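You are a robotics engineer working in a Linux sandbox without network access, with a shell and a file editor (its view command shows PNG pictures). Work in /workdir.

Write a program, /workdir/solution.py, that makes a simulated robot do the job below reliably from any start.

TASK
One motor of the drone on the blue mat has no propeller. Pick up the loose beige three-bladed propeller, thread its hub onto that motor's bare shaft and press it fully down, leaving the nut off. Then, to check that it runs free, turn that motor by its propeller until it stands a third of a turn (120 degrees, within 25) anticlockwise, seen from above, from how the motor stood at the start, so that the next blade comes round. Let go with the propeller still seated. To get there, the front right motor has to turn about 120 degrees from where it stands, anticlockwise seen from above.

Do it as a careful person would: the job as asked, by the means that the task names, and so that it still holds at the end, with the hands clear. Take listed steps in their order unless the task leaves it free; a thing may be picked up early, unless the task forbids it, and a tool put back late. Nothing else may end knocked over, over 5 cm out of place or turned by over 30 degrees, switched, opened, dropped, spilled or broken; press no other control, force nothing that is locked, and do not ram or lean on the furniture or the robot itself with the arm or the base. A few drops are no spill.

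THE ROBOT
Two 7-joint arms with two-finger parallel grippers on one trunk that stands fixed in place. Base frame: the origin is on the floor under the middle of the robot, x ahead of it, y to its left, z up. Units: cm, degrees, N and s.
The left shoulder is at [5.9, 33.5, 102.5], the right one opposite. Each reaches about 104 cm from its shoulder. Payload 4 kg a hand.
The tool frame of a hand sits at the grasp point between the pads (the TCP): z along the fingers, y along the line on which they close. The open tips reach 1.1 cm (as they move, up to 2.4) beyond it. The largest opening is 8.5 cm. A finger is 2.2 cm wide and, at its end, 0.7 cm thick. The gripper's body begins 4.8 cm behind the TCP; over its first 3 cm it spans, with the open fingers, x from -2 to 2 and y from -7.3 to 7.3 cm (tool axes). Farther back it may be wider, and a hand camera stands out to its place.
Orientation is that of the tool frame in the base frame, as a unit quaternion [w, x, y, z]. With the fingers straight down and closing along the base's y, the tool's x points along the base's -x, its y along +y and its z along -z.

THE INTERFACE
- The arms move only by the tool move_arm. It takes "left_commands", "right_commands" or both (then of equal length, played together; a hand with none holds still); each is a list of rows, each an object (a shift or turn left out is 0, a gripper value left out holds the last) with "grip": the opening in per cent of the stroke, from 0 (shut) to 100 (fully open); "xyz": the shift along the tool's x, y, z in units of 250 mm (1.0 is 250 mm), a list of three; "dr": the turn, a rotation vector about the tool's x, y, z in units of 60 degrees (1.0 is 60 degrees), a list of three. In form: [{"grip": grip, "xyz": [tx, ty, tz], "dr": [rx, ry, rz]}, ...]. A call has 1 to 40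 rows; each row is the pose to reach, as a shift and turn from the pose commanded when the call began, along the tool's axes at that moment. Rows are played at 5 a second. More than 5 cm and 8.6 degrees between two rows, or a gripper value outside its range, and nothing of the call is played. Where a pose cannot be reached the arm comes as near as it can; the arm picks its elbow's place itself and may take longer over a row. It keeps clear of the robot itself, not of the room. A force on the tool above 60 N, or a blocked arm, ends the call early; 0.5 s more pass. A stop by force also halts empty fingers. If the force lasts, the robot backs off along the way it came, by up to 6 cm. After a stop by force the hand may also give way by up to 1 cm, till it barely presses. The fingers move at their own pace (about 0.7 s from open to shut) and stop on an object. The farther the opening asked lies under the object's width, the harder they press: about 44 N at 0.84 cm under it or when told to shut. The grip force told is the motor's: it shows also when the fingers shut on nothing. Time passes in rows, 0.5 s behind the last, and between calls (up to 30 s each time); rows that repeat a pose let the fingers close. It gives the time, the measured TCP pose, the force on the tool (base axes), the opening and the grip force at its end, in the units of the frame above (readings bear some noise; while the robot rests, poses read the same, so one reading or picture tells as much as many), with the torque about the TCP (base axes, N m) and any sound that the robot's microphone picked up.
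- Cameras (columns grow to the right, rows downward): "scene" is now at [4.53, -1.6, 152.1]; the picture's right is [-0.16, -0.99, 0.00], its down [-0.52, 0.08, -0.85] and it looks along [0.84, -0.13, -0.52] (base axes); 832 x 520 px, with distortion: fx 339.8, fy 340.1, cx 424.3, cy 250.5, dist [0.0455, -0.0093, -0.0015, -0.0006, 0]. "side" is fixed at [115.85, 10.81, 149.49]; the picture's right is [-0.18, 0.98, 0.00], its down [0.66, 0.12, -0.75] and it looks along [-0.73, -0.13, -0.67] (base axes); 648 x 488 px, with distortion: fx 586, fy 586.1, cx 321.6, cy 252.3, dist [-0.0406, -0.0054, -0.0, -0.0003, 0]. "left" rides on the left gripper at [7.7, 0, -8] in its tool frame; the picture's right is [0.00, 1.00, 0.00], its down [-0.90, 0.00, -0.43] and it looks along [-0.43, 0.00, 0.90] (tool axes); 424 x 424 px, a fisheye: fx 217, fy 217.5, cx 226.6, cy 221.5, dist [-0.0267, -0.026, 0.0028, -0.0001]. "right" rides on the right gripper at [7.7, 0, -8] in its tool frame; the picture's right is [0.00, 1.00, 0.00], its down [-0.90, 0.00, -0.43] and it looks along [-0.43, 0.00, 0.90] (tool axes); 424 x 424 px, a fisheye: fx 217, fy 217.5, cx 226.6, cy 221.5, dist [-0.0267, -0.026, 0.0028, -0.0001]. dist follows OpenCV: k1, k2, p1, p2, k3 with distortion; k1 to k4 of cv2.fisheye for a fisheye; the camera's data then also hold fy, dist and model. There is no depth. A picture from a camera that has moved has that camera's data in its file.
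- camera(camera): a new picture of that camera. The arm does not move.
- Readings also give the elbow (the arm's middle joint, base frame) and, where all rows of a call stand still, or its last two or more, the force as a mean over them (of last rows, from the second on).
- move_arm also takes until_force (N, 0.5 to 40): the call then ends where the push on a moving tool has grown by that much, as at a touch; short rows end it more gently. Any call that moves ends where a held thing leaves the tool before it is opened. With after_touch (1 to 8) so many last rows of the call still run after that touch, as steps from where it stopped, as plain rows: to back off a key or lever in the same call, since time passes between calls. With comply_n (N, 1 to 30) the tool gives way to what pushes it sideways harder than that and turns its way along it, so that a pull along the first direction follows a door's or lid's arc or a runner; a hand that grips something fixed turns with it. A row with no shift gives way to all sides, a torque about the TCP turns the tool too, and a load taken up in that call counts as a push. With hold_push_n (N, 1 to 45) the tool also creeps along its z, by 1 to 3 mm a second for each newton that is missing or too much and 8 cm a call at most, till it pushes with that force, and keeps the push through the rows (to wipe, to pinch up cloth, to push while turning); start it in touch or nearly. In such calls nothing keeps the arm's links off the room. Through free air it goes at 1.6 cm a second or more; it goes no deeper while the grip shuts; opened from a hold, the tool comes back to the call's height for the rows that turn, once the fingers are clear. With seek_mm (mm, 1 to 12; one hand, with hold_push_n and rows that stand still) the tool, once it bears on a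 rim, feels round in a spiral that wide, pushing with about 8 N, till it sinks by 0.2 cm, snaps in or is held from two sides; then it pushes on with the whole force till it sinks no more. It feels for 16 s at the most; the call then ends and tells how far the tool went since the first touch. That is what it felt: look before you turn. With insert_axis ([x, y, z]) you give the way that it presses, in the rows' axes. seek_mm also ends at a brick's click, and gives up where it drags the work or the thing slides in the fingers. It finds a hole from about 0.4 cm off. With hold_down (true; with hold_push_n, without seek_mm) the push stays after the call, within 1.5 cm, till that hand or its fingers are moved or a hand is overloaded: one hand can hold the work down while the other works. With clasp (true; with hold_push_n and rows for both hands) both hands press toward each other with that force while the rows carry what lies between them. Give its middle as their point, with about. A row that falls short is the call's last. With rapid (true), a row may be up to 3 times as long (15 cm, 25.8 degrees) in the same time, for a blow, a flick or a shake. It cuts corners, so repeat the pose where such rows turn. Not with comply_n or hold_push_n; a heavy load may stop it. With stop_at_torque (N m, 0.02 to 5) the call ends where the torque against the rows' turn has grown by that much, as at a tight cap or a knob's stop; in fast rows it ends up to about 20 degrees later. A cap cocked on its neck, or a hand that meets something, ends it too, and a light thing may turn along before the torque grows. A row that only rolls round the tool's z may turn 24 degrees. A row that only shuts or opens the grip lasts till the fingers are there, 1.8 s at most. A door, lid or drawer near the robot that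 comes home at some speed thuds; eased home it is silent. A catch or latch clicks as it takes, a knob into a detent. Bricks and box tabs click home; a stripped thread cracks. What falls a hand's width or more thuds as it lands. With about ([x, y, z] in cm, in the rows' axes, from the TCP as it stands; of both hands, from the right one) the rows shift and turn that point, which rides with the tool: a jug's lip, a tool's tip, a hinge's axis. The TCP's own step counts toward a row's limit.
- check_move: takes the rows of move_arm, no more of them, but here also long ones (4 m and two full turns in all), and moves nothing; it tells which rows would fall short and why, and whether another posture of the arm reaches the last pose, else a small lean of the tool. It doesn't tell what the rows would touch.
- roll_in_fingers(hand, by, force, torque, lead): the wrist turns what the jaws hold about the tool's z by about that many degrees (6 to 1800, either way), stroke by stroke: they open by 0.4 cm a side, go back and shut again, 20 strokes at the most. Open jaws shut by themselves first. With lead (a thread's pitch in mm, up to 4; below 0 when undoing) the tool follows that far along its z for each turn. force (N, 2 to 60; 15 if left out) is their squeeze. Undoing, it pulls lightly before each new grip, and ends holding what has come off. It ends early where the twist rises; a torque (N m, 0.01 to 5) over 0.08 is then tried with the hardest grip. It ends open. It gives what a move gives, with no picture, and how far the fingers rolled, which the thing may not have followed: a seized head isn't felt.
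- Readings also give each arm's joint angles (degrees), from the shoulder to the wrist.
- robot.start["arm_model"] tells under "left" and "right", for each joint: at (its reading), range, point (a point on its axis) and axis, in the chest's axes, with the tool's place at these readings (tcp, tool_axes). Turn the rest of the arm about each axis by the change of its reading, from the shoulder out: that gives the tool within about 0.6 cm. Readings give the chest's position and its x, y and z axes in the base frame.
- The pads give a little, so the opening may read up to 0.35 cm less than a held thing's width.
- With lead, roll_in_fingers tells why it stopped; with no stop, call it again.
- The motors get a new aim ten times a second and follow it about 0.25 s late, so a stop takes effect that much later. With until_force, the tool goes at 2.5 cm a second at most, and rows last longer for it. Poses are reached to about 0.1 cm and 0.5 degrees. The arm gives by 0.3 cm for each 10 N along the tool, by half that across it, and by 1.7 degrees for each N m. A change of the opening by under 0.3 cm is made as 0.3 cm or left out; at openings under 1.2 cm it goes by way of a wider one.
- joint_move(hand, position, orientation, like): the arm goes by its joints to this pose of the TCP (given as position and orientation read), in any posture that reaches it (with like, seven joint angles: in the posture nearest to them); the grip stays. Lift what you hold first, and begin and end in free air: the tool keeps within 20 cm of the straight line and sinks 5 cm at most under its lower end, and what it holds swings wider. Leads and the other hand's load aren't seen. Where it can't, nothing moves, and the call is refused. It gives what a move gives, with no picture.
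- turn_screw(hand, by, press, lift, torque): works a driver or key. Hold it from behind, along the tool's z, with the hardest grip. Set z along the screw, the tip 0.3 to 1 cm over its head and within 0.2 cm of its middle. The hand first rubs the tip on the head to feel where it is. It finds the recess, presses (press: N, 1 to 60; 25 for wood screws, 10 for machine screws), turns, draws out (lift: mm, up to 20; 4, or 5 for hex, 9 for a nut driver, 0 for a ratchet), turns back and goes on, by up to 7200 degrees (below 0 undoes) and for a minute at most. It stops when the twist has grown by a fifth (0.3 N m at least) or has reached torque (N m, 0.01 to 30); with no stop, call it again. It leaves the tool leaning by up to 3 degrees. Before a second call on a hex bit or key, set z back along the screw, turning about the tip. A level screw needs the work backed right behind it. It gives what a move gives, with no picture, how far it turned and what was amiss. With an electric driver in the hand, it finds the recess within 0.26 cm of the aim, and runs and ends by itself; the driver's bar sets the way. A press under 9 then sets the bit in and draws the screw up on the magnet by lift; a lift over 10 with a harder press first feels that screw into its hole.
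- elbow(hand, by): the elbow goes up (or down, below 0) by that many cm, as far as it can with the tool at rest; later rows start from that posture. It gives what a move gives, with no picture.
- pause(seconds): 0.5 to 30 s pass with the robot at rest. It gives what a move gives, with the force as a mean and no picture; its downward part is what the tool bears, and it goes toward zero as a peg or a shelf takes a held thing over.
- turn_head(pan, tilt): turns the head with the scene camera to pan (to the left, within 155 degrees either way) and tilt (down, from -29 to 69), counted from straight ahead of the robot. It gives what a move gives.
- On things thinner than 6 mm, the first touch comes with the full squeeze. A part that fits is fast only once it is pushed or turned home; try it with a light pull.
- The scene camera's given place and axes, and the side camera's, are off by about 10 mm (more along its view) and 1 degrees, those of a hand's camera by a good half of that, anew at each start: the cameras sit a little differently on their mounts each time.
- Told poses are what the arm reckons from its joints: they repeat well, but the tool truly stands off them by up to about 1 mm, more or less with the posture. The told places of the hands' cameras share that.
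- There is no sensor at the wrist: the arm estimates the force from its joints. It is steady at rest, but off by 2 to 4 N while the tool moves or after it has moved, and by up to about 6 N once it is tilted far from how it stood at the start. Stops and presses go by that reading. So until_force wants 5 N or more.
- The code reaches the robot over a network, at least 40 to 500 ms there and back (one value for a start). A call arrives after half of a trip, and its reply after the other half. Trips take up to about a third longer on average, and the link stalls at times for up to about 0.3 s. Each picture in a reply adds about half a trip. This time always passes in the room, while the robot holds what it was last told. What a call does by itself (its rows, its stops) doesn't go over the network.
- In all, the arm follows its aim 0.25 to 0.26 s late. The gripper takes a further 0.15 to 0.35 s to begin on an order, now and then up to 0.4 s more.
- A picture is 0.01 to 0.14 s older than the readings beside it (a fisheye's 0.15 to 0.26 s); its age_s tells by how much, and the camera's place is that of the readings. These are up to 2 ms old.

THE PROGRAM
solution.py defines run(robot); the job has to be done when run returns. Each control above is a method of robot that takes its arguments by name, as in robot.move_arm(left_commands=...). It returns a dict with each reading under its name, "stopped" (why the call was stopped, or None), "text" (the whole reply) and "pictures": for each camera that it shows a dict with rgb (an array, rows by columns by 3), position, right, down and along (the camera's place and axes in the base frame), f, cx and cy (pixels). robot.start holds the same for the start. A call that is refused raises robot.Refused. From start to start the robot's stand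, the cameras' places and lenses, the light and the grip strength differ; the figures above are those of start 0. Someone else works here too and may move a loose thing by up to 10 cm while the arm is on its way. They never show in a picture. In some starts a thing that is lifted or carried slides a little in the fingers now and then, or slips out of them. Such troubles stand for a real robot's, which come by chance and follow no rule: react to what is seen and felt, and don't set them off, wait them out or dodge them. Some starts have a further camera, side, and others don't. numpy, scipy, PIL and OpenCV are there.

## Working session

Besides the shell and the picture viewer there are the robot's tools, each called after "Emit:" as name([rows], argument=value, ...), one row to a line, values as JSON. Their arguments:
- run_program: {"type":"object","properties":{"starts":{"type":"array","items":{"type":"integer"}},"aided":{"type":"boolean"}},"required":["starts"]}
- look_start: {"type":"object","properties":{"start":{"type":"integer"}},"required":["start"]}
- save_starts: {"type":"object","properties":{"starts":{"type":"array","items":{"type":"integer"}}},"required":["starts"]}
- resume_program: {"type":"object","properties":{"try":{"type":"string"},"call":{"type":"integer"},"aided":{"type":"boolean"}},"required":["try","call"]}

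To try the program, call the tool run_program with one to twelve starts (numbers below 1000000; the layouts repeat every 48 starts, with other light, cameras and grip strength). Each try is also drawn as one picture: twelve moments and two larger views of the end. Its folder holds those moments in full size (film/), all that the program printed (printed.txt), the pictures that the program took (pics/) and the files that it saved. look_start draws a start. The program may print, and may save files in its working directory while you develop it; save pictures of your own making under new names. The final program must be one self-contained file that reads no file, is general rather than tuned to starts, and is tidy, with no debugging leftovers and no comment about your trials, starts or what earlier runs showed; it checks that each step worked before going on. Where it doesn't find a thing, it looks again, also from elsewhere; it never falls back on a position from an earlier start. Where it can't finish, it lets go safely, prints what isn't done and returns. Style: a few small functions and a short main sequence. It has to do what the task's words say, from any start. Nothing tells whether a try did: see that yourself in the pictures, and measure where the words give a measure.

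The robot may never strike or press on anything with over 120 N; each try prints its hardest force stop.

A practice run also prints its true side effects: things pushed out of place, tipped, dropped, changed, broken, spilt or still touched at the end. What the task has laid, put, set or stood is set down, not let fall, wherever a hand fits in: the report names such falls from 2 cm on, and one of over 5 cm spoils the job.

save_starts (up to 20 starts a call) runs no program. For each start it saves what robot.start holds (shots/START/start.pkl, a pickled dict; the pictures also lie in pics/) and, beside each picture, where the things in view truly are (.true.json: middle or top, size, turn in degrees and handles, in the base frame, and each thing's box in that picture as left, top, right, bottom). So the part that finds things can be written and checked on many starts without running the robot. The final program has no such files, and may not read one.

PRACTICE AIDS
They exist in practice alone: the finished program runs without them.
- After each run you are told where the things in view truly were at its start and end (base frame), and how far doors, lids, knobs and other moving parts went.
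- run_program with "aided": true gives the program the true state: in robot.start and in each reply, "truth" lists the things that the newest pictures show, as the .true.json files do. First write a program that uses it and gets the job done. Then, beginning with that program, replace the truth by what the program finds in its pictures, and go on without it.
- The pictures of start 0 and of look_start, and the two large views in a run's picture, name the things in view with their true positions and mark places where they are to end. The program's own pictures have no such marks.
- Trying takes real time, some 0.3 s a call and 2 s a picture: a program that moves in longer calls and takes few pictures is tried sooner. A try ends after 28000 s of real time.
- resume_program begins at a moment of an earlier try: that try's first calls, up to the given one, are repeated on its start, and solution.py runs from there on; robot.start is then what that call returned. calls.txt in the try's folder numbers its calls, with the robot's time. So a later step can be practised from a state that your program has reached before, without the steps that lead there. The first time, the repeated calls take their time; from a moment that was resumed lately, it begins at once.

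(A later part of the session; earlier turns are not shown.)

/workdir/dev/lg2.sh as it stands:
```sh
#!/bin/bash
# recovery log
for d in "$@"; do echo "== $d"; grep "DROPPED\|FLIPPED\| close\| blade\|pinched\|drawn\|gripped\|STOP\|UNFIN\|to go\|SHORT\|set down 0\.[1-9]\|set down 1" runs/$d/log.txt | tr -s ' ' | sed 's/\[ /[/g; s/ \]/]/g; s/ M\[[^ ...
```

Emit:
run_program(starts=[31,32,33,34], aided=true)

```text
start 31: the program ran to its end; ended at 885 s after 422 calls; force stops 0; side effects: prop fr tipped; picture: runs/038_start31/film.png
truly, at the start (base frame, cm): front right motor middle [80.3, -3.0, 83.1], turned to -0.0 degrees (shut 0.0, open 360.0); propeller middle [67.3, 9.5, 80.4], turned -90.0 degrees; printed camera mount middle [74.5, 17.0, 81.2], turned -90.0 degrees; circuit board middle [75.0, 24.0, 80.6], turned -90.0 degrees; circuit board middle [75.0, 29.0, 80.6], turned -82.0 degrees
truly, at the end (base frame, cm): front right motor middle [80.3, -3.0, 83.1], turned to 0.1 degrees (shut 0.0, open 360.0); propeller middle [71.1, -0.8, 80.8], turned -128.0 degrees; printed camera mount middle [74.5, 17.0, 81.2], turned -90.0 degrees; solder reel middle [84.5, 17.0, 84.3], turned to -0.0 degrees (shut 0.0, open 360.0); solder dispenser middle [83.6, 17.0, 82.9], turned -90.0 degrees; circuit board middle [75.0, 24.0, 80.6], turned -90.0 degrees; racing drone middle [86.8, -12.2, 85.3], turned 117.0 degrees; front battery strap middle [89.1, -12.3, 86.5], turned to -0.1 degrees (shut -12.0, open 35.0); propeller nut middle [79.8, -21.1, 84.8], turned -90.0 degrees; propeller middle [79.6, -22.5, 84.2], turned -90.0 degrees; propeller nut middle [93.9, -3.3, 84.8], turned -90.0 degrees; front left motor middle [79.8,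 -21.1, 83.1], turned to -0.0 degrees (shut 0.0, open 360.0); propeller middle [94.7, -2.6, 84.2], turned -90.0 degrees; rear battery strap middle [91.6, -11.7, 86.5], turned to 0.0 degrees (shut -12.0, open 35.0); rear right motor middle [93.9, -3.3, 83.1], turned to -0.0 degrees (shut 0.0, open 360.0); circuit board middle [75.0, 29.0, 80.6], turned -82.0 degrees
truly, parts that move: front right motor turns from 0 (shut) to 360 (open) degrees: -0 at the start, -0 to 0.1 on the way, 0.1 at the end; front left motor turns from 0 (shut) to 360 (open) degrees: -0 at the start, -0 to -0 on the way, -0 at the end; front battery strap turns from -12 (shut) to 35 (open) degrees: -0 at the start, -0.1 to -0 on the way, -0.1 at the end; rear battery strap turns from -12 (shut) to 35 (open) degrees: 0 at the start, 0 to 0 on the way, 0 at the end; solder reel turns from 0 (shut) to 360 (open) degrees: -0 at the start, -0 to -0 on the way, -0 at the end; rear right motor turns from 0 (shut) to 360 (open) degrees: -0 at the start, -0 to -0 on the way, -0 at the end; rear left motor turns from 0 (shut) to 360 (open) degrees: -0 at the start, -0 to -0 on the way, -0 at the end; inner screw box lid turns from 0 (shut) to 150 (open) degrees: -0 at the start, -0 to -0 on the way, -0 at the end
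Not done: threading the propeller, pressing it down, turning the motor (gave up).

start 32: the program ran to its end; ended at 777 s after 430 calls; force stops 0; side effects: none; picture: runs/038_start32/film.png
truly, at the start (base frame, cm): front right motor middle [75.3, -3.0, 83.1], turned to -0.0 degrees (shut 0.0, open 360.0); propeller middle [62.3, 9.5, 80.4], turned -90.0 degrees; propeller nut middle [74.8, -21.1, 84.8], turned -90.0 degrees; propeller middle [74.6, -22.5, 84.2], turned -90.0 degrees; printed camera mount middle [69.5, 17.0, 81.2], turned -90.0 degrees; front left motor middle [74.8, -21.1, 83.1], turned to -0.0 degrees (shut 0.0, open 360.0)
truly, at the end (base frame, cm): front right motor middle [73.9, -4.1, 83.1], turned to -3.0 degrees (shut 0.0, open 360.0); propeller middle [74.7, -0.8, 81.1], turned -125.0 degrees; racing drone middle [81.1, -12.8, 85.3], turned 121.0 degrees; front battery strap middle [83.4, -12.7, 86.5], turned to -0.0 degrees (shut -12.0, open 35.0); rear battery strap middle [85.9, -11.9, 86.5], turned to -0.0 degrees (shut -12.0, open 35.0); propeller nut middle [74.7, -22.1, 84.8], turned -86.0 degrees; propeller nut middle [87.5, -3.4, 84.8], turned -86.0 degrees; propeller middle [74.6, -23.5, 84.2], turned -86.0 degrees; propeller middle [88.3, -2.6, 84.2], turned -86.0 degrees; front left motor middle [74.7, -22.1, 83.1], turned to 0.0 degrees (shut 0.0, open 360.0); rear right motor middle [87.5, -3.4, 83.1], turned to 0.0 degrees (shut 0.0, open 360.0); printed camera mount middle [69.5, 17.0, 81.2], turned -90.0 degrees; silicone work mat middle [84.8, -12.5, 80.8], turned -90.0 degrees; solder reel middle [79.5, 17.0, 84.3], turned to -0.0 degrees (shut 0.0, open 360.0); solder dispenser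 middle [78.6, 17.0, 82.9], turned -90.0 degrees; propeller nut middle [88.3, -21.5, 84.8], turned -86.0 degrees
truly, parts that move: front right motor turns from 0 (shut) to 360 (open) degrees: -0 at the start, -3 to -0 on the way, -3 at the end; front left motor turns from 0 (shut) to 360 (open) degrees: -0 at the start, -0 to -0 on the way, 0 at the end; front battery strap turns from -12 (shut) to 35 (open) degrees: -0 at the start, -0.1 to -0 on the way, -0 at the end; rear battery strap turns from -12 (shut) to 35 (open) degrees: 0 at the start, 0 to 0 on the way, -0 at the end; rear right motor turns from 0 (shut) to 360 (open) degrees: -0 at the start, -0 to -0 on the way, 0 at the end; rear left motor turns from 0 (shut) to 360 (open) degrees: -0 at the start, -0 to -0 on the way, 0 at the end; solder reel turns from 0 (shut) to 360 (open) degrees: -0 at the start, -0 to -0 on the way, -0 at the end; inner screw box lid turns from 0 (shut) to 150 (open) degrees: -0 at the start, -0 to -0 on the way, -0 at the end
Not done: threading the propeller, pressing it down, turning the motor (gave up).

start 33: the program ran to its end; ended at 785 s after 431 calls; force stops 0; side effects: prop fr tipped; picture: runs/038_start33/film.png
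truly, at the start (base frame, cm): front right motor middle [75.3, -13.0, 83.1], turned to -0.0 degrees (shut 0.0, open 360.0); propeller middle [62.3, -0.5, 80.4], turned -90.0 degrees; brass insert middle [69.5, 7.0, 82.2], slid to 0.0 (shut 0.0, open 0.5); circuit board middle [70.0, 14.0, 80.6], turned -90.0 degrees; circuit board middle [70.0, 19.0, 80.6], turned -82.0 degrees; printed camera mount middle [69.5, 7.0, 81.2], turned -90.0 degrees; battery pack middle [71.0, 35.0, 82.4], turned -90.0 degrees
truly, at the end (base frame, cm): front right motor middle [75.0, -13.2, 83.1], turned to 5.1 degrees (shut 0.0, open 360.0); propeller middle [80.8, -9.4, 81.1], turned 33.0 degrees; propeller nut middle [88.6, -13.4, 84.8], turned -89.0 degrees; propeller middle [89.5, -12.7, 84.2], turned -89.0 degrees; front battery strap middle [84.0, -22.4, 86.5], turned to -0.1 degrees (shut -12.0, open 35.0); solder reel middle [79.5, 7.0, 84.3], turned to -0.0 degrees (shut 0.0, open 360.0); brass insert middle [69.5, 7.0, 82.2], slid to 0.0 (shut 0.0, open 0.5); racing drone middle [81.7, -22.4, 85.3], turned 117.0 degrees; rear right motor middle [88.6, -13.4, 83.1], turned to 0.0 degrees (shut 0.0, open 360.0); printed camera mount middle [69.5, 7.0, 81.2], turned -90.0 degrees; rear battery strap middle [86.5, -21.8, 86.5], turned to 0.0 degrees (shut -12.0, open 35.0); solder dispenser middle [78.6, 7.0, 82.9], turned -90.0 degrees; silicone work mat middle [84.7, -22.6, 80.8], turned -90.0 degrees; propeller nut middle [74.8, -31.3, 84.8], turned -89.0 degrees; propeller middle [74.6, -32.7, 84.2], turned -89.0 degrees; propeller nut middle [93.5, -9.2, 81.0], turned -90.0 degrees
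truly, parts that move: front right motor turns from 0 (shut) to 360 (open) degrees: -0 at the start, -0 to 5.3 on the way, 5.1 at the end; brass insert slides from 0 (shut) to 5 (open) mm: 0 at the start, 0 to 0 on the way, 0 at the end; front left motor turns from 0 (shut) to 360 (open) degrees: -0 at the start, -0 to -0 on the way, 0 at the end; solder reel turns from 0 (shut) to 360 (open) degrees: -0 at the start, -0 to -0 on the way, -0 at the end; front battery strap turns from -12 (shut) to 35 (open) degrees: -0 at the start, -0.1 to -0 on the way, -0.1 at the end; rear battery strap turns from -12 (shut) to 35 (open) degrees: 0 at the start, 0 to 0 on the way, 0 at the end; rear right motor turns from 0 (shut) to 360 (open) degrees: -0 at the start, -0 to -0 on the way, 0 at the end; rear left motor turns from 0 (shut) to 360 (open) degrees: -0 at the start, -0 to -0 on the way, 0 at the end
Not done: threading the propeller, pressing it down, turning the motor (gave up).

start 34: the program ran to its end; ended at 693 s after 438 calls; force stops 0; side effects: none; picture: runs/038_start34/film.png
truly, at the start (base frame, cm): front right motor middle [75.3, -8.0, 83.1], turned to -0.0 degrees (shut 0.0, open 360.0); propeller middle [62.3, 4.5, 80.4], turned -90.0 degrees
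truly, at the end (base frame, cm): front right motor middle [75.3, -8.0, 83.1], turned to -3.5 degrees (shut 0.0, open 360.0); printed camera mount middle [69.5, 12.0, 81.2], turned -90.0 degrees; solder reel middle [79.5, 12.0, 84.3], turned to -0.0 degrees (shut 0.0, open 360.0); circuit board middle [70.0, 19.0, 80.6], turned -90.0 degrees; solder dispenser middle [78.6, 12.0, 82.9], turned -90.0 degrees; circuit board middle [70.0, 24.0, 80.6], turned -82.0 degrees; propeller middle [75.7, -10.2, 82.4], turned -87.0 degrees; front battery strap middle [84.1, -17.3, 86.5], turned to -0.1 degrees (shut -12.0, open 35.0); propeller middle [89.7, -7.6, 84.2], turned -90.0 degrees; board holder middle [89.5, 12.5, 81.3], turned -90.0 degrees; battery checker middle [85.0, 24.0, 81.7], turned -86.0 degrees; racing drone middle [81.9, -17.2, 85.3], turned 117.0 degrees; rear right motor middle [88.9, -8.3, 83.1], turned to -0.0 degrees (shut 0.0, open 360.0); rear battery strap middle [86.7, -16.7, 86.5], turned to 0.0 degrees (shut -12.0, open 35.0)
truly, parts that move: front right motor turns from 0 (shut) to 360 (open) degrees: -0 at the start, -3.5 to -0 on the way, -3.5 at the end; front left motor turns from 0 (shut) to 360 (open) degrees: -0 at the start, -0 to -0 on the way, -0 at the end; front battery strap turns from -12 (shut) to 35 (open) degrees: -0 at the start, -0.1 to -0 on the way, -0.1 at the end; rear battery strap turns from -12 (shut) to 35 (open) degrees: 0 at the start, 0 to 0 on the way, 0 at the end; solder reel turns from 0 (shut) to 360 (open) degrees: -0 at the start, -0 to -0 on the way, -0 at the end; rear right motor turns from 0 (shut) to 360 (open) degrees: -0 at the start, -0 to -0 on the way, -0 at the end; rear left motor turns from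 0 (shut) to 360 (open) degrees: -0 at the start, -0 to -0 on the way, -0 at the end; inner screw box lid turns from 0 (shut) to 150 (open) degrees: -0 at the start, -0 to -0 on the way, -0 at the end
Not done: threading the propeller, pressing it down, turning the motor (gave up).
```

```bash
cd /workdir; sed -i 's/| cut -c1-120/| sed "s, T \\[[^]]*\\] y[^ ]*,,; s,close [^[]*,close ," | cut -c1-120/' dev/lg2.sh; for s in 31 32 33 34; do dev/lg2.sh 038_start$s | head -42; done
```

```text
== 038_start31
#15 close [65.7 9.8 80.4 2.5 -1.7 0.8] | t2 M -0.0
#15 gripped 1.2 [-0.0 -0.0 -0.2] 
#16 DROPPED 1 [-2.9 0.0 3.5] | t8 M 0.0
#25 close [76.5 -4.0 81.3 -29.4 -6.7 -1.7] | t8 M 0.0
#25 blade [75.2 -4.7 81.3] -149.4 30.5 [0.0 0.1 -0.4] touch 
#25 pinched 0.9 [-1.3 -0.6 -0.3] 
#25 drawn 0.9 None 
#34 close [75.7 -4.2 81.1 -30.8 0.9 0.1] | t1 M 0.0
#34 blade [74.4 -4.9 81.1] -150.8 29.1 [-0. 0. -0.2] touch 
#34 pinched 0.8 [-1.2 -0.7 -0.1] 
#34 drawn 0.8 None 
#43 close [74.7 -4.5 81.3 -32.0 0.4 -0.2] | t0 M 0.0
#43 gripped 1.3 [-0.0 0.0 -0.2] 
#44 DROPPED 2 [-0.0 -0.1 2.8] | t178 M 0.1
#57 close [76.7 -3. 81.1 -55. 2.3 -3.8] | t178 M 0.1
#57 blade [75.2 -3.1 81.2] -174.9 5.0 [0.1 0.0 -0.4] touch 
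#57 pinched 0.9 [-1.4 -0.1 -0.2] 
#57 drawn 0.8 None 
#66 close [75.2 -2.8 81.0 -54.0 2.9 -3.7] | t177 M 0.1
#66 blade [73.7 -3.0 81.1] -173.9 6.0 [-0.0 -0.0 -0.6] touch 
#66 STOP the held thing left the tool
#66 pinched 1.1 [-1.4 -0.1 -0.3] 
#66 drawn 0.8 touch 
#75 close [74.7 -2.8 81.0 -63.5 0.9 -0.8] | t180 M 0.1
#75 blade [73.2 -2.7 81.1] 176.5 -3.4 [-0.0 0.0 -0.5] touch 
#75 STOP the held thing left the tool
#75 pinched 0.9 [-1.5 0.1 -0.2] 
#75 drawn 0.9 None 
#84 close [73.6 -3. 80.8 44.2 -2.6 -2.7] | t175 M 0.1
#84 blade [72.2 -2.5 80.8] 164.1 -15.8 [-0.0 0.0 -0.2] touch 
#84 pinched 0.9 [-1.4 0.4 -0.1] 
#84 drawn 0.8 None 
#93 close [72.7 -2.7 80.8 37.6 -5.6 -1.3] | t174 M 0.1
#93 blade [71.3 -2.1 80.7] 157.4 -22.5 [-0.0 0.0 -0.2] touch 
#93 pinched 0.9 [-1.3 0.5 -0.1] 
#93 drawn 0.9 None 
#102 close [72.3 -2.4 80.7 34.5 -6.3 -1.8] | t174 M 0.1
#102 blade [73.5 -1.5 80.9] 34.5 34.5 [0.0 -0.0 -0.0] touch 
#102 pinched 0.9 [1.2 0.8 0.2] 
#102 drawn 0.9 None 
#111 close [73.0 -2.6 80.7 39.9 -5.8 -0.1] | t175 M 0.1
== 038_start32
#15 close [60.9 9.6 80.4 2.4 -1.5 0.6] | t2 M -0.0
#15 gripped 1.2 [-0.0 0.0 -0.2] 
#16 DROPPED 1 [-1.8 2.9 3.5] | t14 M -0.0
#25 close [73.0 0.1 81.5 -7.0 -14.2 -0.3] | t14 M -0.0
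#25 blade [72.4 1.5 81.3] 112.1 -25.2 [0.0 -0.0 -0.0] touch 
#25 pinched 0.8 [-0.5 1.3 -0.1] 
#25 drawn 0.8 None 
#34 close [73.2 0.3 81.1 -7.3 0.0 0.9] | t0 M -0.0
#34 blade [72.6 1.6 81.1] 112.6 -25.2 [-0.0 -0.0 -0.2] touch 
#34 pinched 1.0 [-0.5 1.4 -0.0] 
#34 drawn 1.0 None 
#43 close [73.2 0.6 81.1 -8.7 -0.1 0.8] | t0 M -0.0
#43 blade [72.3 -0.4 81.1] -128.7 51.2 [-0.0 0.0 0.6] touch 
#43 pinched 0.9 [-0.9 -1.1 0.7] 
#43 drawn 0.9 None 
#52 close [73.2 0.6 81.1 -8.7 0.2 1.2] | t0 M 0.0
#52 blade [72.3 -0.4 81.0] -128.7 51.2 [-0.0 0.0 0.6] touch 
#52 pinched 1.0 [-0.9 -1.1 0.7] 
#52 drawn 1.0 None 
#61 close [73.2 0.6 81.1 -8.7 0.4 0.5] | t0 M -0.1
#61 blade [72.7 2.0 81.1] 111.2 -24.9 [-0.0 -0.0 -0.1] touch 
#61 pinched 0.8 [-0.5 1.3 -0.0] 
#61 drawn 0.8 None 
#70 close [73.3 1.3 81.1 -10.5 -0.2 0.9] | t0 M -0.1
#70 blade [72.3 0.1 81.1] -130.5 49.5 [-0.0 -0.0 0.0] touch 
#70 pinched 0.8 [-0.9 -1.1 0.1] 
#70 drawn 0.8 None 
#79 close [73.2 1.3 81.2 -17.7 0.7 0.1] | t0 M -0.1
#79 gripped 1.3 [-0.1 0.0 -0.2] 
#80 DROPPED 2 [-1.4 1.5 3.5] | t0 M -0.1
#89 close [73.9 0.3 81.1 -11.5 -0.1 0.3] | t0 M -0.1
#89 blade [73.4 1.7 81.1] 108.4 84.5 [0.0 -0.0 -0.4] touch 
#89 STOP the held thing left the tool
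#89 pinched 0.7 [-0.4 1.4 -0.0] 
#89 STOP the held thing left the tool
#89 drawn 0.9 stopped in row 5 (rithe held thing left the tool; 
#98 close [73.6 1.0 81.1 -26.5 -0.0 1.0] | t0 M -0.1
#98 blade [72.3 0.2 81.1] -146.5 33.4 [0.0 0.0 -0.0] touch 
#98 pinched 0.9 [-1.2 -0.7 0.0] 
#98 drawn 0.9 None 
#107 close [73.5 1.1 81.1 -29.6 0.4 0.7] | t0 M -0.1
== 038_start33
#15 close [60.8 -0.3 80.3 2.7 -1.4 -0.3] | t2 M -0.0
#15 gripped 1.2 [-0.0 -0.1 -0.1] 
#16 DROPPED 1 [-3.1 -1.8 3.5] | t9 M -0.0
#25 close [71.5 -14.9 81.2 -18.6 -8.3 -1.1] | t9 M -0.0
#25 blade [70.4 -15.9 81.1] -138.5 41.4 [-0.0 -0.0 -0.3] touch 
#25 pinched 1.0 [-1.1 -1.0 -0.3] 
#25 drawn 1.0 None 
#34 close [70.7 -15.4 80.9 -18.4 1.1 -1.0] | t1 M -0.0
#34 gripped 1.3 [0.0 0.0 0.0] 
#35 DROPPED 2 [-1.3 1.5 3.5] | t0 M -0.0
#44 close [73.4 -9.7 80.9 -4.4 0.6 0.0] | t0 M -0.0
#44 blade [72.7 -8.3 80.9] 115.5 -32.4 [0.0 -0.0 -0.2] touch 
#44 pinched 1.0 [-0.6 1.3 -0.0] 
#44 drawn 1.0 touch 
#53 close [72.7 -8.1 81.0 -6.7 1.0 -0.9] | t0 M -0.0
#53 gripped 1.3 [-0.1 0.0 -0.0] 
#54 DROPPED 3 [-0.0 0.2 2.8] | t180 M 0.0
#67 close [76.6 -9.7 80.7 -69.9 -0.5 0.3] | t180 M 0.0
#67 blade [77.6 -8.5 80.7] 50.0 50.0 [-0.0 -0.0 -0.0] touch 
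#67 pinched 0.9 [0.9 1.1 0.0] 
#67 drawn 0.9 None 
#76 close [77.1 -9.7 80.6 -67.9 -1.0 0.6] | t180 M 0.0
#76 blade [78.0 -8.5 80.6] 52.0 52.0 [-0.0 0. -0.] touch 
#76 pinched 0.8 [0.9 1.2 0.1] 
#76 drawn 0.8 None 
#85 close [77.5 -9.5 80.7 -67.4 -0.3 0.4] | t180 M 0.0
#85 blade [76.0 -9.3 80.6] 172.5 -7.4 [0.0 0.0 1.2] touch 
#85 pinched 0.8 [-1.4 0.1 1.5] 
#85 drawn 0.8 None 
#94 close [77.5 -9.5 80.7 -67.4 -0.6 -0.1] | t180 M 2.9
#94 blade [76.1 -9.3 80.7] 172.5 -7.4 [0.2 -0.0 0.5] touch 
#94 pinched 0.8 [-1.4 0.1 0.7] 
#94 drawn 0.8 None 
#103 close [77.5 -9.5 80.7 -67.3 -0.2 -0.2] | t180 M 4.8
#103 blade [78.4 -8.3 80.7] 52.6 52.6 [0.0 0.0 -0.0] touch 
#103 pinched 0.8 [0.9 1.2 0.0] 
#103 drawn 0.8 touch 
#112 close [77.8 -9.4 80.7 -67.8 -0.2 0.1] | t180 M 4.8
#112 blade [78.8 -8.2 80.7] 52.1 52.1 [-0.0 0.0 -0.1] touch 
#112 pinched 1.0 [0.9 1.2 -0.0] 
#112 drawn 0.9 None 
== 038_start34
#15 close [60.9 4.8 80.3 2.9 -2.6 0.6] | t2 M -0.0
#15 gripped 1.2 [-0.0 -0.0 -0.1] 
#16 DROPPED 1 [-0.1 -0.3 2.8] | t14 M -0.0
#29 close [73.0 -10.3 81.5 0.6 -14.8 0.2] | t14 M -0.0
#29 blade [72.3 -11.6 81.3] -118.4 61.5 [-0.0 -0.0 0.2] touch 
#29 pinched 0.9 [-0.6 -1.3 0.1] 
#29 drawn 1.0 None 
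#38 close [72.9 -10.3 81.4 -0.2 -14.2 0.1] | t14 M -0.0
#38 blade [72.1 -11.6 81.2] -119.4 60.5 [0.0 -0. 0.2] touch 
#38 pinched 0.9 [-0.7 -1.2 0.1] 
#38 drawn 0.9 None 
#47 close [72.7 -10.3 81.4 -1.0 -13.1 0.6] | t13 M -0.0
#47 blade [71.9 -9.0 81.2] 118.4 -32.7 [-0.0 0.0 1.4] touch 
#47 pinched 0.9 [-0.7 1.3 1.4] 
#47 drawn 0.9 None 
#56 close [72.7 -10.4 81.4 -0.9 -13.8 0.1] | t13 M -0.2
#56 blade [71.9 -9.0 81.3] 118.3 -32.7 [-0.0 0.0 1.3] touch 
#56 pinched 0.8 [-0.7 1.4 1.3] 
#56 drawn 0.8 None 
#65 close [72.7 -10.4 81.4 -1.0 -13.8 0.2] | t13 M -0.4
#65 blade [71.9 -11.6 81.2] -120.2 59.7 [-0.0 0.0 -0.5] touch 
#65 pinched 0.9 [-0.8 -1.2 -0.5] 
#65 drawn 0.9 None 
#74 close [70.5 -14.1 81.1 -4.9 4.7 -0.1] | t5 M -0.4
#74 gripped 1.3 [-0.1 -0.0 -0.1] 
#75 DROPPED 2 [-0.1 -0.2 2.8] | t17 M -0.4
#88 close [74.3 -9.9 82.0 3.6 -15.0 6.8] | t17 M -0.4
#88 blade [73.7 -11.3 81.7] -114.2 65.7 [0.0 0.0 2.4] touch 
#88 pinched 0.9 [-0.5 -1.2 2.2] 
#88 drawn 0.9 None 
#97 close [74.3 -9.9 81.9 3.8 -15.2 7.0] | t17 M -0.4
#97 blade [73.7 -11.2 81.6] -114.0 65.9 [-0.0 0.1 2.2] touch 
#97 pinched 1.0 [-0.5 -1.2 2.0] 
#97 drawn 1.0 None 
#106 close [74.3 -9.9 82.1 3.6 -15.2 6.4] | t17 M -0.4
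#106 blade [73.5 -8.7 82.0] 124.2 -32.8 [-0.0 0.0 2.6] touch 
#106 pinched 0.8 [-0.8 1.2 2.6] 
#106 drawn 0.8 None 
#115 close [74.3 -9.9 82.0 3.6 -15.8 7.1] | t17 M -0.6
#115 blade [73.5 -8.7 82.0] 124.3 -32.8 [-0.0 0.0 2.7] touch 
#115 pinched 1.0 [-0.8 1.1 2.7] 
```

```bash
cd /workdir; ls; ls dev; cat dev/final.sh; wc -l dev/main.py dev/main_034.py
```

```text
__pycache__
dev
pics
runs
shots
solution.py
start0
tab.py
X005.pkl
ba.py
cam.py
dbg.py
e1.py
e10.py
e2.py
e3.py
e4.py
e5.py
e6.py
e7.py
e8.py
e9.py
exp_drag.py
final.sh
lg.sh
lg2.sh
lib.py
main.py
main_020.py
main_022.py
main_030.py
main_034.py
mont.py
ok_020.py
sol_022.py
t1.py
t2.py
t3.py
trouble.py
trouble2.py
vis.py
vw.py
x1.py
#!/bin/bash
# strip the logging and write the deliverable
grep -v '^\s*log(\|# log$' /workdir/dev/main.py > /workdir/solution.py
python3 -m py_compile /workdir/solution.py && awk 'length > 120 {print FILENAME": "FNR": "length}' /workdir/solution.py; wc -l /workdir/solution.py
  775 dev/main.py
  777 dev/main_034.py
 1552 total
```

```bash
cd /workdir; sed -n 1,400p dev/main.py
```

```text
"""Thread the loose propeller onto the drone's bare motor, press it home and turn it a third of a turn.

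The right hand does the work. It leans forward so that its camera looks straight down on the
fingertips. Lengths are in cm and angles in degrees, in the base frame.
"""
import contextlib
import itertools

import cv2
import numpy as np
from scipy.ndimage import map_coordinates
from scipy.optimize import differential_evolution, least_squares, minimize
from scipy.spatial.transform import Rotation

UP = np.array([0, 0, 1.0])
SHOULDER = np.array([5.9, -33.5, 102.5])
POSTURE = [25, 25, -13, 77, 16, 51, -23]  # joint angles that leave the arm room to all sides
TIP = np.array([-1.1, 0, 2.35])  # lower corner of the shut fingertips, in the tool frame
MOUNT = np.array([[0, 1, 0], [-.903, 0, -.43], [-.43, 0, .903]])  # camera axes from tool axes
TILT = 35  # lean of the hand at which its camera is straight over the fingertips
CLEAR = 13.0  # height over the bench at which the fingertips pass over the drone
BELL = 3.0  # top of the motor's bell over the bench
ON_TIP, SEATED = 2.3, 0.8  # the hub over the bell: resting on the shaft's end, and home
FLATS = 22  # the hand's heading from a blade's at which the pads lie flat on the hub
GOAL = 120


class Unfinished(Exception):
    """A step that could not be done."""


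# ---------------------------------------------------------------- geometry

def heading(angle):
    angle = np.radians(angle)
    return np.stack([np.cos(angle), np.sin(angle), 0 * angle], -1)


def bearing(vector):
    return np.degrees(np.arctan2(vector[1], vector[0]))


def wrap(angle, period):
    return (angle + period / 2) % period - period / 2


def turned(yaw, pitch=0, roll=0):
    return Rotation.from_euler('ZYX', [yaw, pitch, roll], degrees=True).as_matrix()


def angles(frame):
    return Rotation.from_matrix(frame).as_euler('ZYX', degrees=True)


def slant(pose):
    return np.degrees(np.arccos(turned(*pose[3:])[2, 2]))


def apart(a, b):
    return np.linalg.norm(a[:2] - b[:2])


def lean(yaw, tilt=TILT, roll=0):
    """Tool axes with the fingers leaning from straight down towards yaw, the camera ahead."""
    return turned(yaw, -tilt, 180) @ turned(roll)


def propeller_outline():
    """Points on the propeller's edge, and the outward normals there."""
    def blade_edge(across, height):
        r, stations = np.linspace(.9, 6.3, 28), [.9, 1.3, 2.2, 3, 4, 5, 6.3]
        return np.c_[r, np.interp(r, stations, across), np.interp(r, stations, height)]

    right = blade_edge([-.31, -.48, -.71, -.69, -.56, -.38, -.16], [-.26, -.3, -.36, -.3, -.2, -.09, .02])
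    left = blade_edge([.35, .49, .68, .74, .72, .67, .52], [.22, .29, .31, .32, .28, .25, .21])
    hub, bore = heading(np.arange(30, 91, 10)), heading(np.arange(0, 120, 15))
    points = np.vstack([right, left, [[6.52, y, .11] for y in (0, .1, .2, .3)], .675 * hub, .22 * bore])
    normals = np.vstack([[[0, -1, 0]] * 28, [[0, 1, 0]] * 28, [[1, 0, 0]] * 4, hub, -bore])
    return [np.vstack([a @ turned(k).T for k in (0, 120, 240)]) for a in (points, normals)]


def bell_pattern():
    """Points on top of a bare motor, and how bright they are: a rim and six pairs of spokes."""
    x, y = np.mgrid[-1.3:1.31:.05, -1.3:1.31:.05].reshape(2, -1)
    r = np.hypot(x, y)
    across = abs(r * np.sin(wrap(np.arctan2(y, x), np.pi / 3)))
    bright = np.exp(-(np.minimum(abs(across - .215), abs(r - 1.27)) / .11) ** 2)
    keep = (r > .5) & (r < 1.3)
    return np.c_[x, y, 0 * x][keep], bright[keep]


EDGE, OUTWARD = propeller_outline()
AHEAD = (abs(EDGE[:, 1]) < .45) | (EDGE[:, 0] > 2.2)  # the part of it that the fingers never hide
RIBS = np.array([[turned(k) @ [r, .02 * r + beside, 0] for k in (0, 120, 240) for r in np.linspace(1, 6.2, 12)]
                 for beside in (0, -1.1, 1.1)])  # along the middle of each blade, and to both sides of it
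SPOKES, SHINE = bell_pattern()
SPOKE_TURNS = np.arange(0, 60, 10)


# ---------------------------------------------------------------- the robot

class View:
    """A fisheye picture, with layers that bring out the propeller, bare metal and the mat."""

    def __init__(self, picture, correction):
        self.picture = picture
        rgb = picture['rgb'].astype(np.float32)
        self.pale = cv2.GaussianBlur(rgb[..., :2].min(2), (0, 0), .7)
        self.metal = cv2.GaussianBlur(np.log(rgb.min(2) + 10), (0, 0), .5)
        self.grey = 255 * (rgb.mean(2) / 255) ** .6
        self.blue = np.float32((rgb[..., 2] > 1.4 * rgb[..., 0] + 20) & (rgb[..., 1] > rgb[..., 0]))
        self.focal = np.array([picture['f'], picture['fy']])
        self.centre = np.array([picture['cx'], picture['cy']])
        self.place(correction)

    def place(self, correction):
        axes = np.column_stack([self.picture[k] for k in ('right', 'down', 'along')])
        self.origin = self.picture['position'] + axes @ MOUNT @ correction[:3]
        self.axes = axes @ Rotation.from_rotvec(correction[3:]).as_matrix()

    def stretch(self, angle):
        return np.polyval([*self.picture['dist'][3::-1], 1], angle ** 2)

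    def pixels(self, points):
        local = (points - self.origin) @ self.axes
        r = np.linalg.norm(local[..., :2], axis=-1, keepdims=True) + 1e-9
        angle = np.minimum(np.arctan2(r, local[..., 2:]), 1.3)
        return self.centre + self.focal * local[..., :2] * angle * self.stretch(angle) / r

    def rays(self, pixels):
        flat = (pixels - self.centre) / self.focal
        angle = r = np.linalg.norm(flat, axis=-1, keepdims=True) + 1e-9
        for _ in range(8):
            angle = r / self.stretch(angle)
        return np.c_[flat * np.sin(angle) / r, np.cos(angle)] @ self.axes.T

    def sample(self, layer, points):
        pixels = self.pixels(points)
        return map_coordinates(layer, [pixels[..., 1], pixels[..., 0]], order=1)


class Hand:
    """One arm, steered by the lower corner of its fingertips."""

    def __init__(self, robot, side):
        self.robot, self.side, self.correction, self.snaps = robot, side, np.zeros(6), 0
        self.read(robot.start)

    def read(self, reply):
        w, x, y, z = reply[self.side + '_orientation']
        self.axes = Rotation.from_quat([x, y, z, w]).as_matrix()
        self.tcp = np.array(reply[self.side + '_position'])
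        self.tip = self.tcp + self.axes @ TIP
        self.width, self.stopped = reply[self.side + '_width'], reply['stopped']
        self.squeezing = reply[self.side + '_finger_force'] > 5
        self.snaps += 'snap' in reply['text']

    def row(self, tip, axes):
        return {'xyz': list(self.axes.T @ (tip - axes @ TIP - self.tcp) / 25),
                'dr': list(Rotation.from_matrix(self.axes.T @ axes).as_rotvec(degrees=True) / 60)}

    def follow(self, poses, grip=None, **stops):
        """Play a list of (tip, axes), until something stops it."""
        for first in range(0, len(poses), 40):
            rows = [self.row(*pose) | ({} if grip is None else {'grip': grip}) for pose in poses[first:first + 40]]
            self.read(self.robot.move_arm(**{self.side + '_commands': rows}, **stops))
            if self.stopped or np.linalg.norm(self.tip - poses[first + len(rows) - 1][0]) > 1.2:
                break

    def go(self, tip, axes=None, grip=None, step=3.0, rest=2, **stops):
        way = np.asarray(tip) - self.tip
        turn = Rotation.from_matrix(np.eye(3) if axes is None else self.axes.T @ axes).as_rotvec()
        count = int(max(np.linalg.norm(way) / step, np.degrees(np.linalg.norm(turn)) / 7)) + 1
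        poses = [(self.tip + k * way, self.axes @ Rotation.from_rotvec(k * turn).as_matrix())
                 for k in np.arange(1, count + 1) / count]
        self.follow(poses + poses[-1:] * rest, grip, **stops)

    def shift(self, way, **options):
        self.go(self.tip + way, **options)

    def rise(self, height):
        if self.tip[2] < height - .2:
            self.shift((height - self.tip[2]) * UP, step=1.5, rest=0)

    def swing(self, tip, axes):
        """Go through free air, by the joints if possible, so as to arrive in an easy posture."""
        x, y, z, w = Rotation.from_matrix(axes).as_quat()
        with contextlib.suppress(self.robot.Refused):
            self.read(self.robot.joint_move(hand=self.side, position=list(tip - axes @ TIP),
                                            orientation=[w, x, y, z], like=POSTURE))
        self.go(tip, axes, rest=0)

    def grip(self, opening):
        self.shift(0 * UP, grip=opening)

    def look(self, tip=None, axes=None):
        if tip is not None:
            self.go(tip, axes)
        return View(self.robot.camera(camera=self.side)['pictures'][self.side], self.correction)

    def holds_hub(self):
        return 1.0 < self.width < 1.55


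class Motor:
    """The middle of the bare motor's top, its heading from the drone, and its turn since it was first seen."""

    def __init__(self, pose, outward):
        self.top, self.spokes, self.outward, self.turn, self.lost = pose[:3], pose[3], outward, 0.0, False

    def note(self, pose, expected=0.0):
        """Take in a new sighting. The spokes repeat, so the turn nearest to the expected one is counted."""
        if apart(pose, self.top) < 3:
            expected += wrap(pose[3] - self.spokes - expected, 60)
        self.top, self.spokes, self.turn, self.lost = pose[:3], pose[3], self.turn + expected, False


def facing(point):
    """The hand's easiest heading at a point."""
    return bearing(point[:3] - SHOULDER) - 8


# ---------------------------------------------------------------- seeing

def grid(centre, half, cell):
    """Points of a level square; rows run along x and columns along y."""
    steps = np.arange(-round(half / cell), round(half / cell) + 1) * cell
    return centre + np.dstack([*np.meshgrid(steps, steps, indexing='ij'), np.zeros((len(steps),) * 2)])


def shared_features(views, centre):
    """For each pair of views, the pixels at which both show the same details near centre."""
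    cell, found, pairs = .1, [], []
    plane = grid(centre, 24, cell)
    for view in views:
        keys, marks = cv2.SIFT_create(contrastThreshold=.015).detectAndCompute(
            np.uint8(view.sample(view.grey, plane)), None)
        if len(keys) > 10:
            pixels = view.pixels(plane[0, 0] + cell * np.array([[k.pt[1], k.pt[0], 0] for k in keys]))
            keep = np.linalg.norm(pixels - view.centre, axis=1) < 185
            found.append((view, pixels[keep], marks[keep]))
    for (a, pixels_a, marks_a), (b, pixels_b, marks_b) in itertools.combinations(found, 2):
        good = [m[0] for m in cv2.BFMatcher().knnMatch(marks_a, marks_b, k=2)
                if len(m) == 2 and m[0].distance < .7 * m[1].distance]
        if len(good) > 5:
            pairs.append((a, pixels_a[[m.queryIdx for m in good]], b, pixels_b[[m.trainIdx for m in good]]))
    return pairs


def crossing(a, pixels_a, b, pixels_b):
    """By how many pixels matched rays miss each other, and at what height they pass."""
    ray_a, ray_b, base = a.rays(pixels_a), b.rays(pixels_b), b.origin - a.origin
    normal = np.cross(ray_a, ray_b)
    miss = a.focal[0] * normal @ base / np.linalg.norm(np.c_[np.cross(base, ray_a), np.cross(base, ray_b)], axis=1)
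    depth = (np.cross(base, ray_b) * normal).sum(1) / (normal ** 2).sum(1)
    return miss, a.origin[2] + depth * ray_a[:, 2]


def bench_height(pairs):
    miss, height = np.hstack([crossing(*pair) for pair in pairs])
    return np.median(height[abs(miss) < 3])


def calibrate(views, pairs):
    """The error of the camera's mount that makes matched rays meet."""
    def misses(correction):
        for view in views:
            view.place(correction)
        return np.hstack([crossing(*pair)[0] for pair in pairs])

    correction = np.zeros(6)
    for scale in (2, .4):
        correction = least_squares(misses, correction, loss='cauchy', f_scale=scale).x
    return correction, np.median(abs(misses(correction)))


def likeness(image, points, values, turns, cell):
    """Correlation of a plan image with a pattern, for each of the given turns of it."""
    half, scores = int(abs(points).max() * 1.1 / cell) + 1, []
    for turn in turns:
        total, count = np.zeros((2, 2 * half + 1, 2 * half + 1), np.float32)
        cells = tuple(np.int32(np.round((points @ turned(turn).T)[:, :2].T / cell)) + half)
        np.add.at(total, cells, values)
        np.add.at(count, cells, 1)
        score = cv2.matchTemplate(np.pad(image, half), total / np.maximum(count, 1),
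                                  cv2.TM_CCOEFF_NORMED, mask=np.float32(count > 0))
        scores.append(cv2.dilate(np.where(abs(score) < .999, score, 0), np.ones((3, 3))))
    return np.array(scores)


def peaks(scores, plane, turns, count, least):
    """The best few separate matches, as (x, y, z, turn)."""
    best, found = scores.max(0), []
    while len(found) < count and best.max() > least:
        cell = np.unravel_index(best.argmax(), best.shape)
        found.append(np.r_[plane[cell], turns[scores[:, cell[0], cell[1]].argmax()]])
        log('peak', found[-1], best.max())
        best[np.linalg.norm(plane - plane[cell], axis=2) < 3] = -1
    return found


def best_of(fits):
    """The (score, pose) with the highest score."""
    return max(fits, key=lambda fit: fit[0], default=(0, None))


def climb(score, pose, steps):
    """Raise score(pose) by varying the entries that have a step; returns the score and the pose."""
    moves = np.diag(steps)[np.nonzero(steps)]
    simplex = np.vstack([np.zeros(len(moves)), np.eye(len(moves))])
    best = minimize(lambda x: -score(pose + x @ moves), simplex[0], method='Nelder-Mead',
                    options={'initial_simplex': simplex, 'xatol': .01, 'fatol': .01})
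    return -best.fun, pose + best.x @ moves


def fit_propeller(views, guesses, steps, part=slice(None), gaps=(.25, .08)):
    """Contrast across the outline, and the pose (x, y, z, yaw, pitch, roll) where it is highest."""
    def contrast(pose):
        sides = (EDGE + np.multiply.outer([-gap, gap], OUTWARD))[:, part] @ turned(*pose[3:]).T + pose[:3]
        return np.mean([np.subtract(*view.sample(view.pale, sides)) for view in views])

    fits = []
    for pose in guesses:
        for gap in gaps:
            score, pose = climb(contrast, pose, steps)
        fits.append((score, pose))
    return best_of(fits)


def search_propeller(views, place):
    """Contrast of the blades with their flanks, and the pose in any attitude over place where it is highest."""
    def cost(poses):
        frames = Rotation.from_euler('ZYX', poses[3:].T, degrees=True).as_matrix()
        points = np.einsum('nij,spj->snpi', frames, RIBS) + poses[:3].T[:, None]
        seen = np.array([view.sample(view.pale, points) for view in views])
        return -np.clip(seen[:, 0] - seen[:, 1:].max(1), -10, 50).mean((0, 2))

    bounds = [*zip(place - [2.5, 2.5, 1], place + [2.5, 2.5, 6]), (-70, 70), (-60, 60), (-60, 60)]
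    fits = [differential_evolution(cost, bounds, maxiter=80, popsize=40, recombination=.9, seed=seed,
                                   polish=False, updating='deferred', vectorized=True) for seed in range(3)]
    return best_of((-fit.fun, fit.x) for fit in fits)


def spoke_match(view, pose, cover=None):
    """Correlation with a motor's top at (x, y, z, turn), leaving out what a propeller at cover hides."""
    points = SPOKES @ turned(pose[3]).T + pose[:3]
    shown = np.ones(len(points), bool)
    if cover is not None:
        above = points + (view.origin - points) * SEATED / (view.origin[2] - pose[2]) - cover[:3]
        r, side = np.linalg.norm(above[:, :2], axis=1), np.radians(wrap(bearing(above.T) - cover[3], 120))
        shown = (r > .8) & (abs(r * np.sin(side)) > .5) & (np.linalg.norm(SPOKES, axis=1) < 1.12)
    return np.corrcoef(view.sample(view.metal, points[shown]) + 1e-6 * SHINE[shown], SHINE[shown])[0, 1]


def fit_motor(views, place, steps=(.1, .1, .2, 4), cover=None):
    """The best match with a motor's top near place, and its pose."""
    def match(pose):
        return np.mean([spoke_match(view, pose, cover) for view in views])

    return best_of(climb(match, np.r_[place, turn], steps) for turn in SPOKE_TURNS)


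def mat_area(view, plane):
    """Which cells of the plane are blue, and which lie within the outline of the large blue patches."""
    blue = np.uint8(view.sample(view.blue, plane) > .5)
    patches = cv2.findContours(cv2.morphologyEx(blue, cv2.MORPH_OPEN, np.ones((5, 5))),
                               cv2.RETR_EXTERNAL, cv2.CHAIN_APPROX_SIMPLE)[0]
    cell = plane[1, 0, 0] - plane[0, 0, 0]
    large = [patch for patch in patches if cv2.contourArea(patch) * cell ** 2 > 40]
    inside = np.zeros_like(blue)
    if large:
        cv2.fillConvexPoly(inside, cv2.convexHull(np.vstack(large)), 1)
    return blue > 0, inside > 0


def spot_motor(views, centre):
    """The likeliest places of a bare motor: spokes on the mat, with no blades hiding the mat round them."""
    cell, scores = .1, []
    plane = grid(centre + BELL * UP, 22, cell)
    ring = np.float32(abs(np.linalg.norm(grid(0 * UP, 5.5, cell), axis=2) - 4.15) < 1.35)
    for view in views:
        blue, inside = mat_area(view, plane)
        hidden, whole = (cv2.filter2D(np.float32(cells), -1, ring) for cells in (inside & ~blue, inside))
        bare = inside & (cv2.blur(np.float32(blue), (15, 15)) < .2) & (hidden < .13 * whole)
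        scores.append(bare * likeness(view.sample(view.metal, plane), SPOKES, SHINE, SPOKE_TURNS, cell))
    return peaks(np.sort(scores, axis=0)[-3:].mean(0), plane, SPOKE_TURNS, 2, .15)


def spot_propeller(views, centre, half):
    """The likeliest poses of a propeller that lies at the height of centre."""
    cell, turns = .2, np.arange(0, 120, 5)
    plane = grid(centre, half, cell)
    points, values = np.vstack([EDGE - .3 * OUTWARD, EDGE + .45 * OUTWARD]), np.repeat([1, 0], len(EDGE))
    scores = [likeness(view.sample(view.pale, plane), points, values, turns, cell) for view in views]
    return [np.r_[peak, 0, 0] for peak in peaks(np.mean(scores, 0), plane, turns, 3, .3)]


# ---------------------------------------------------------------- finding things

def find_mat(hand):
```

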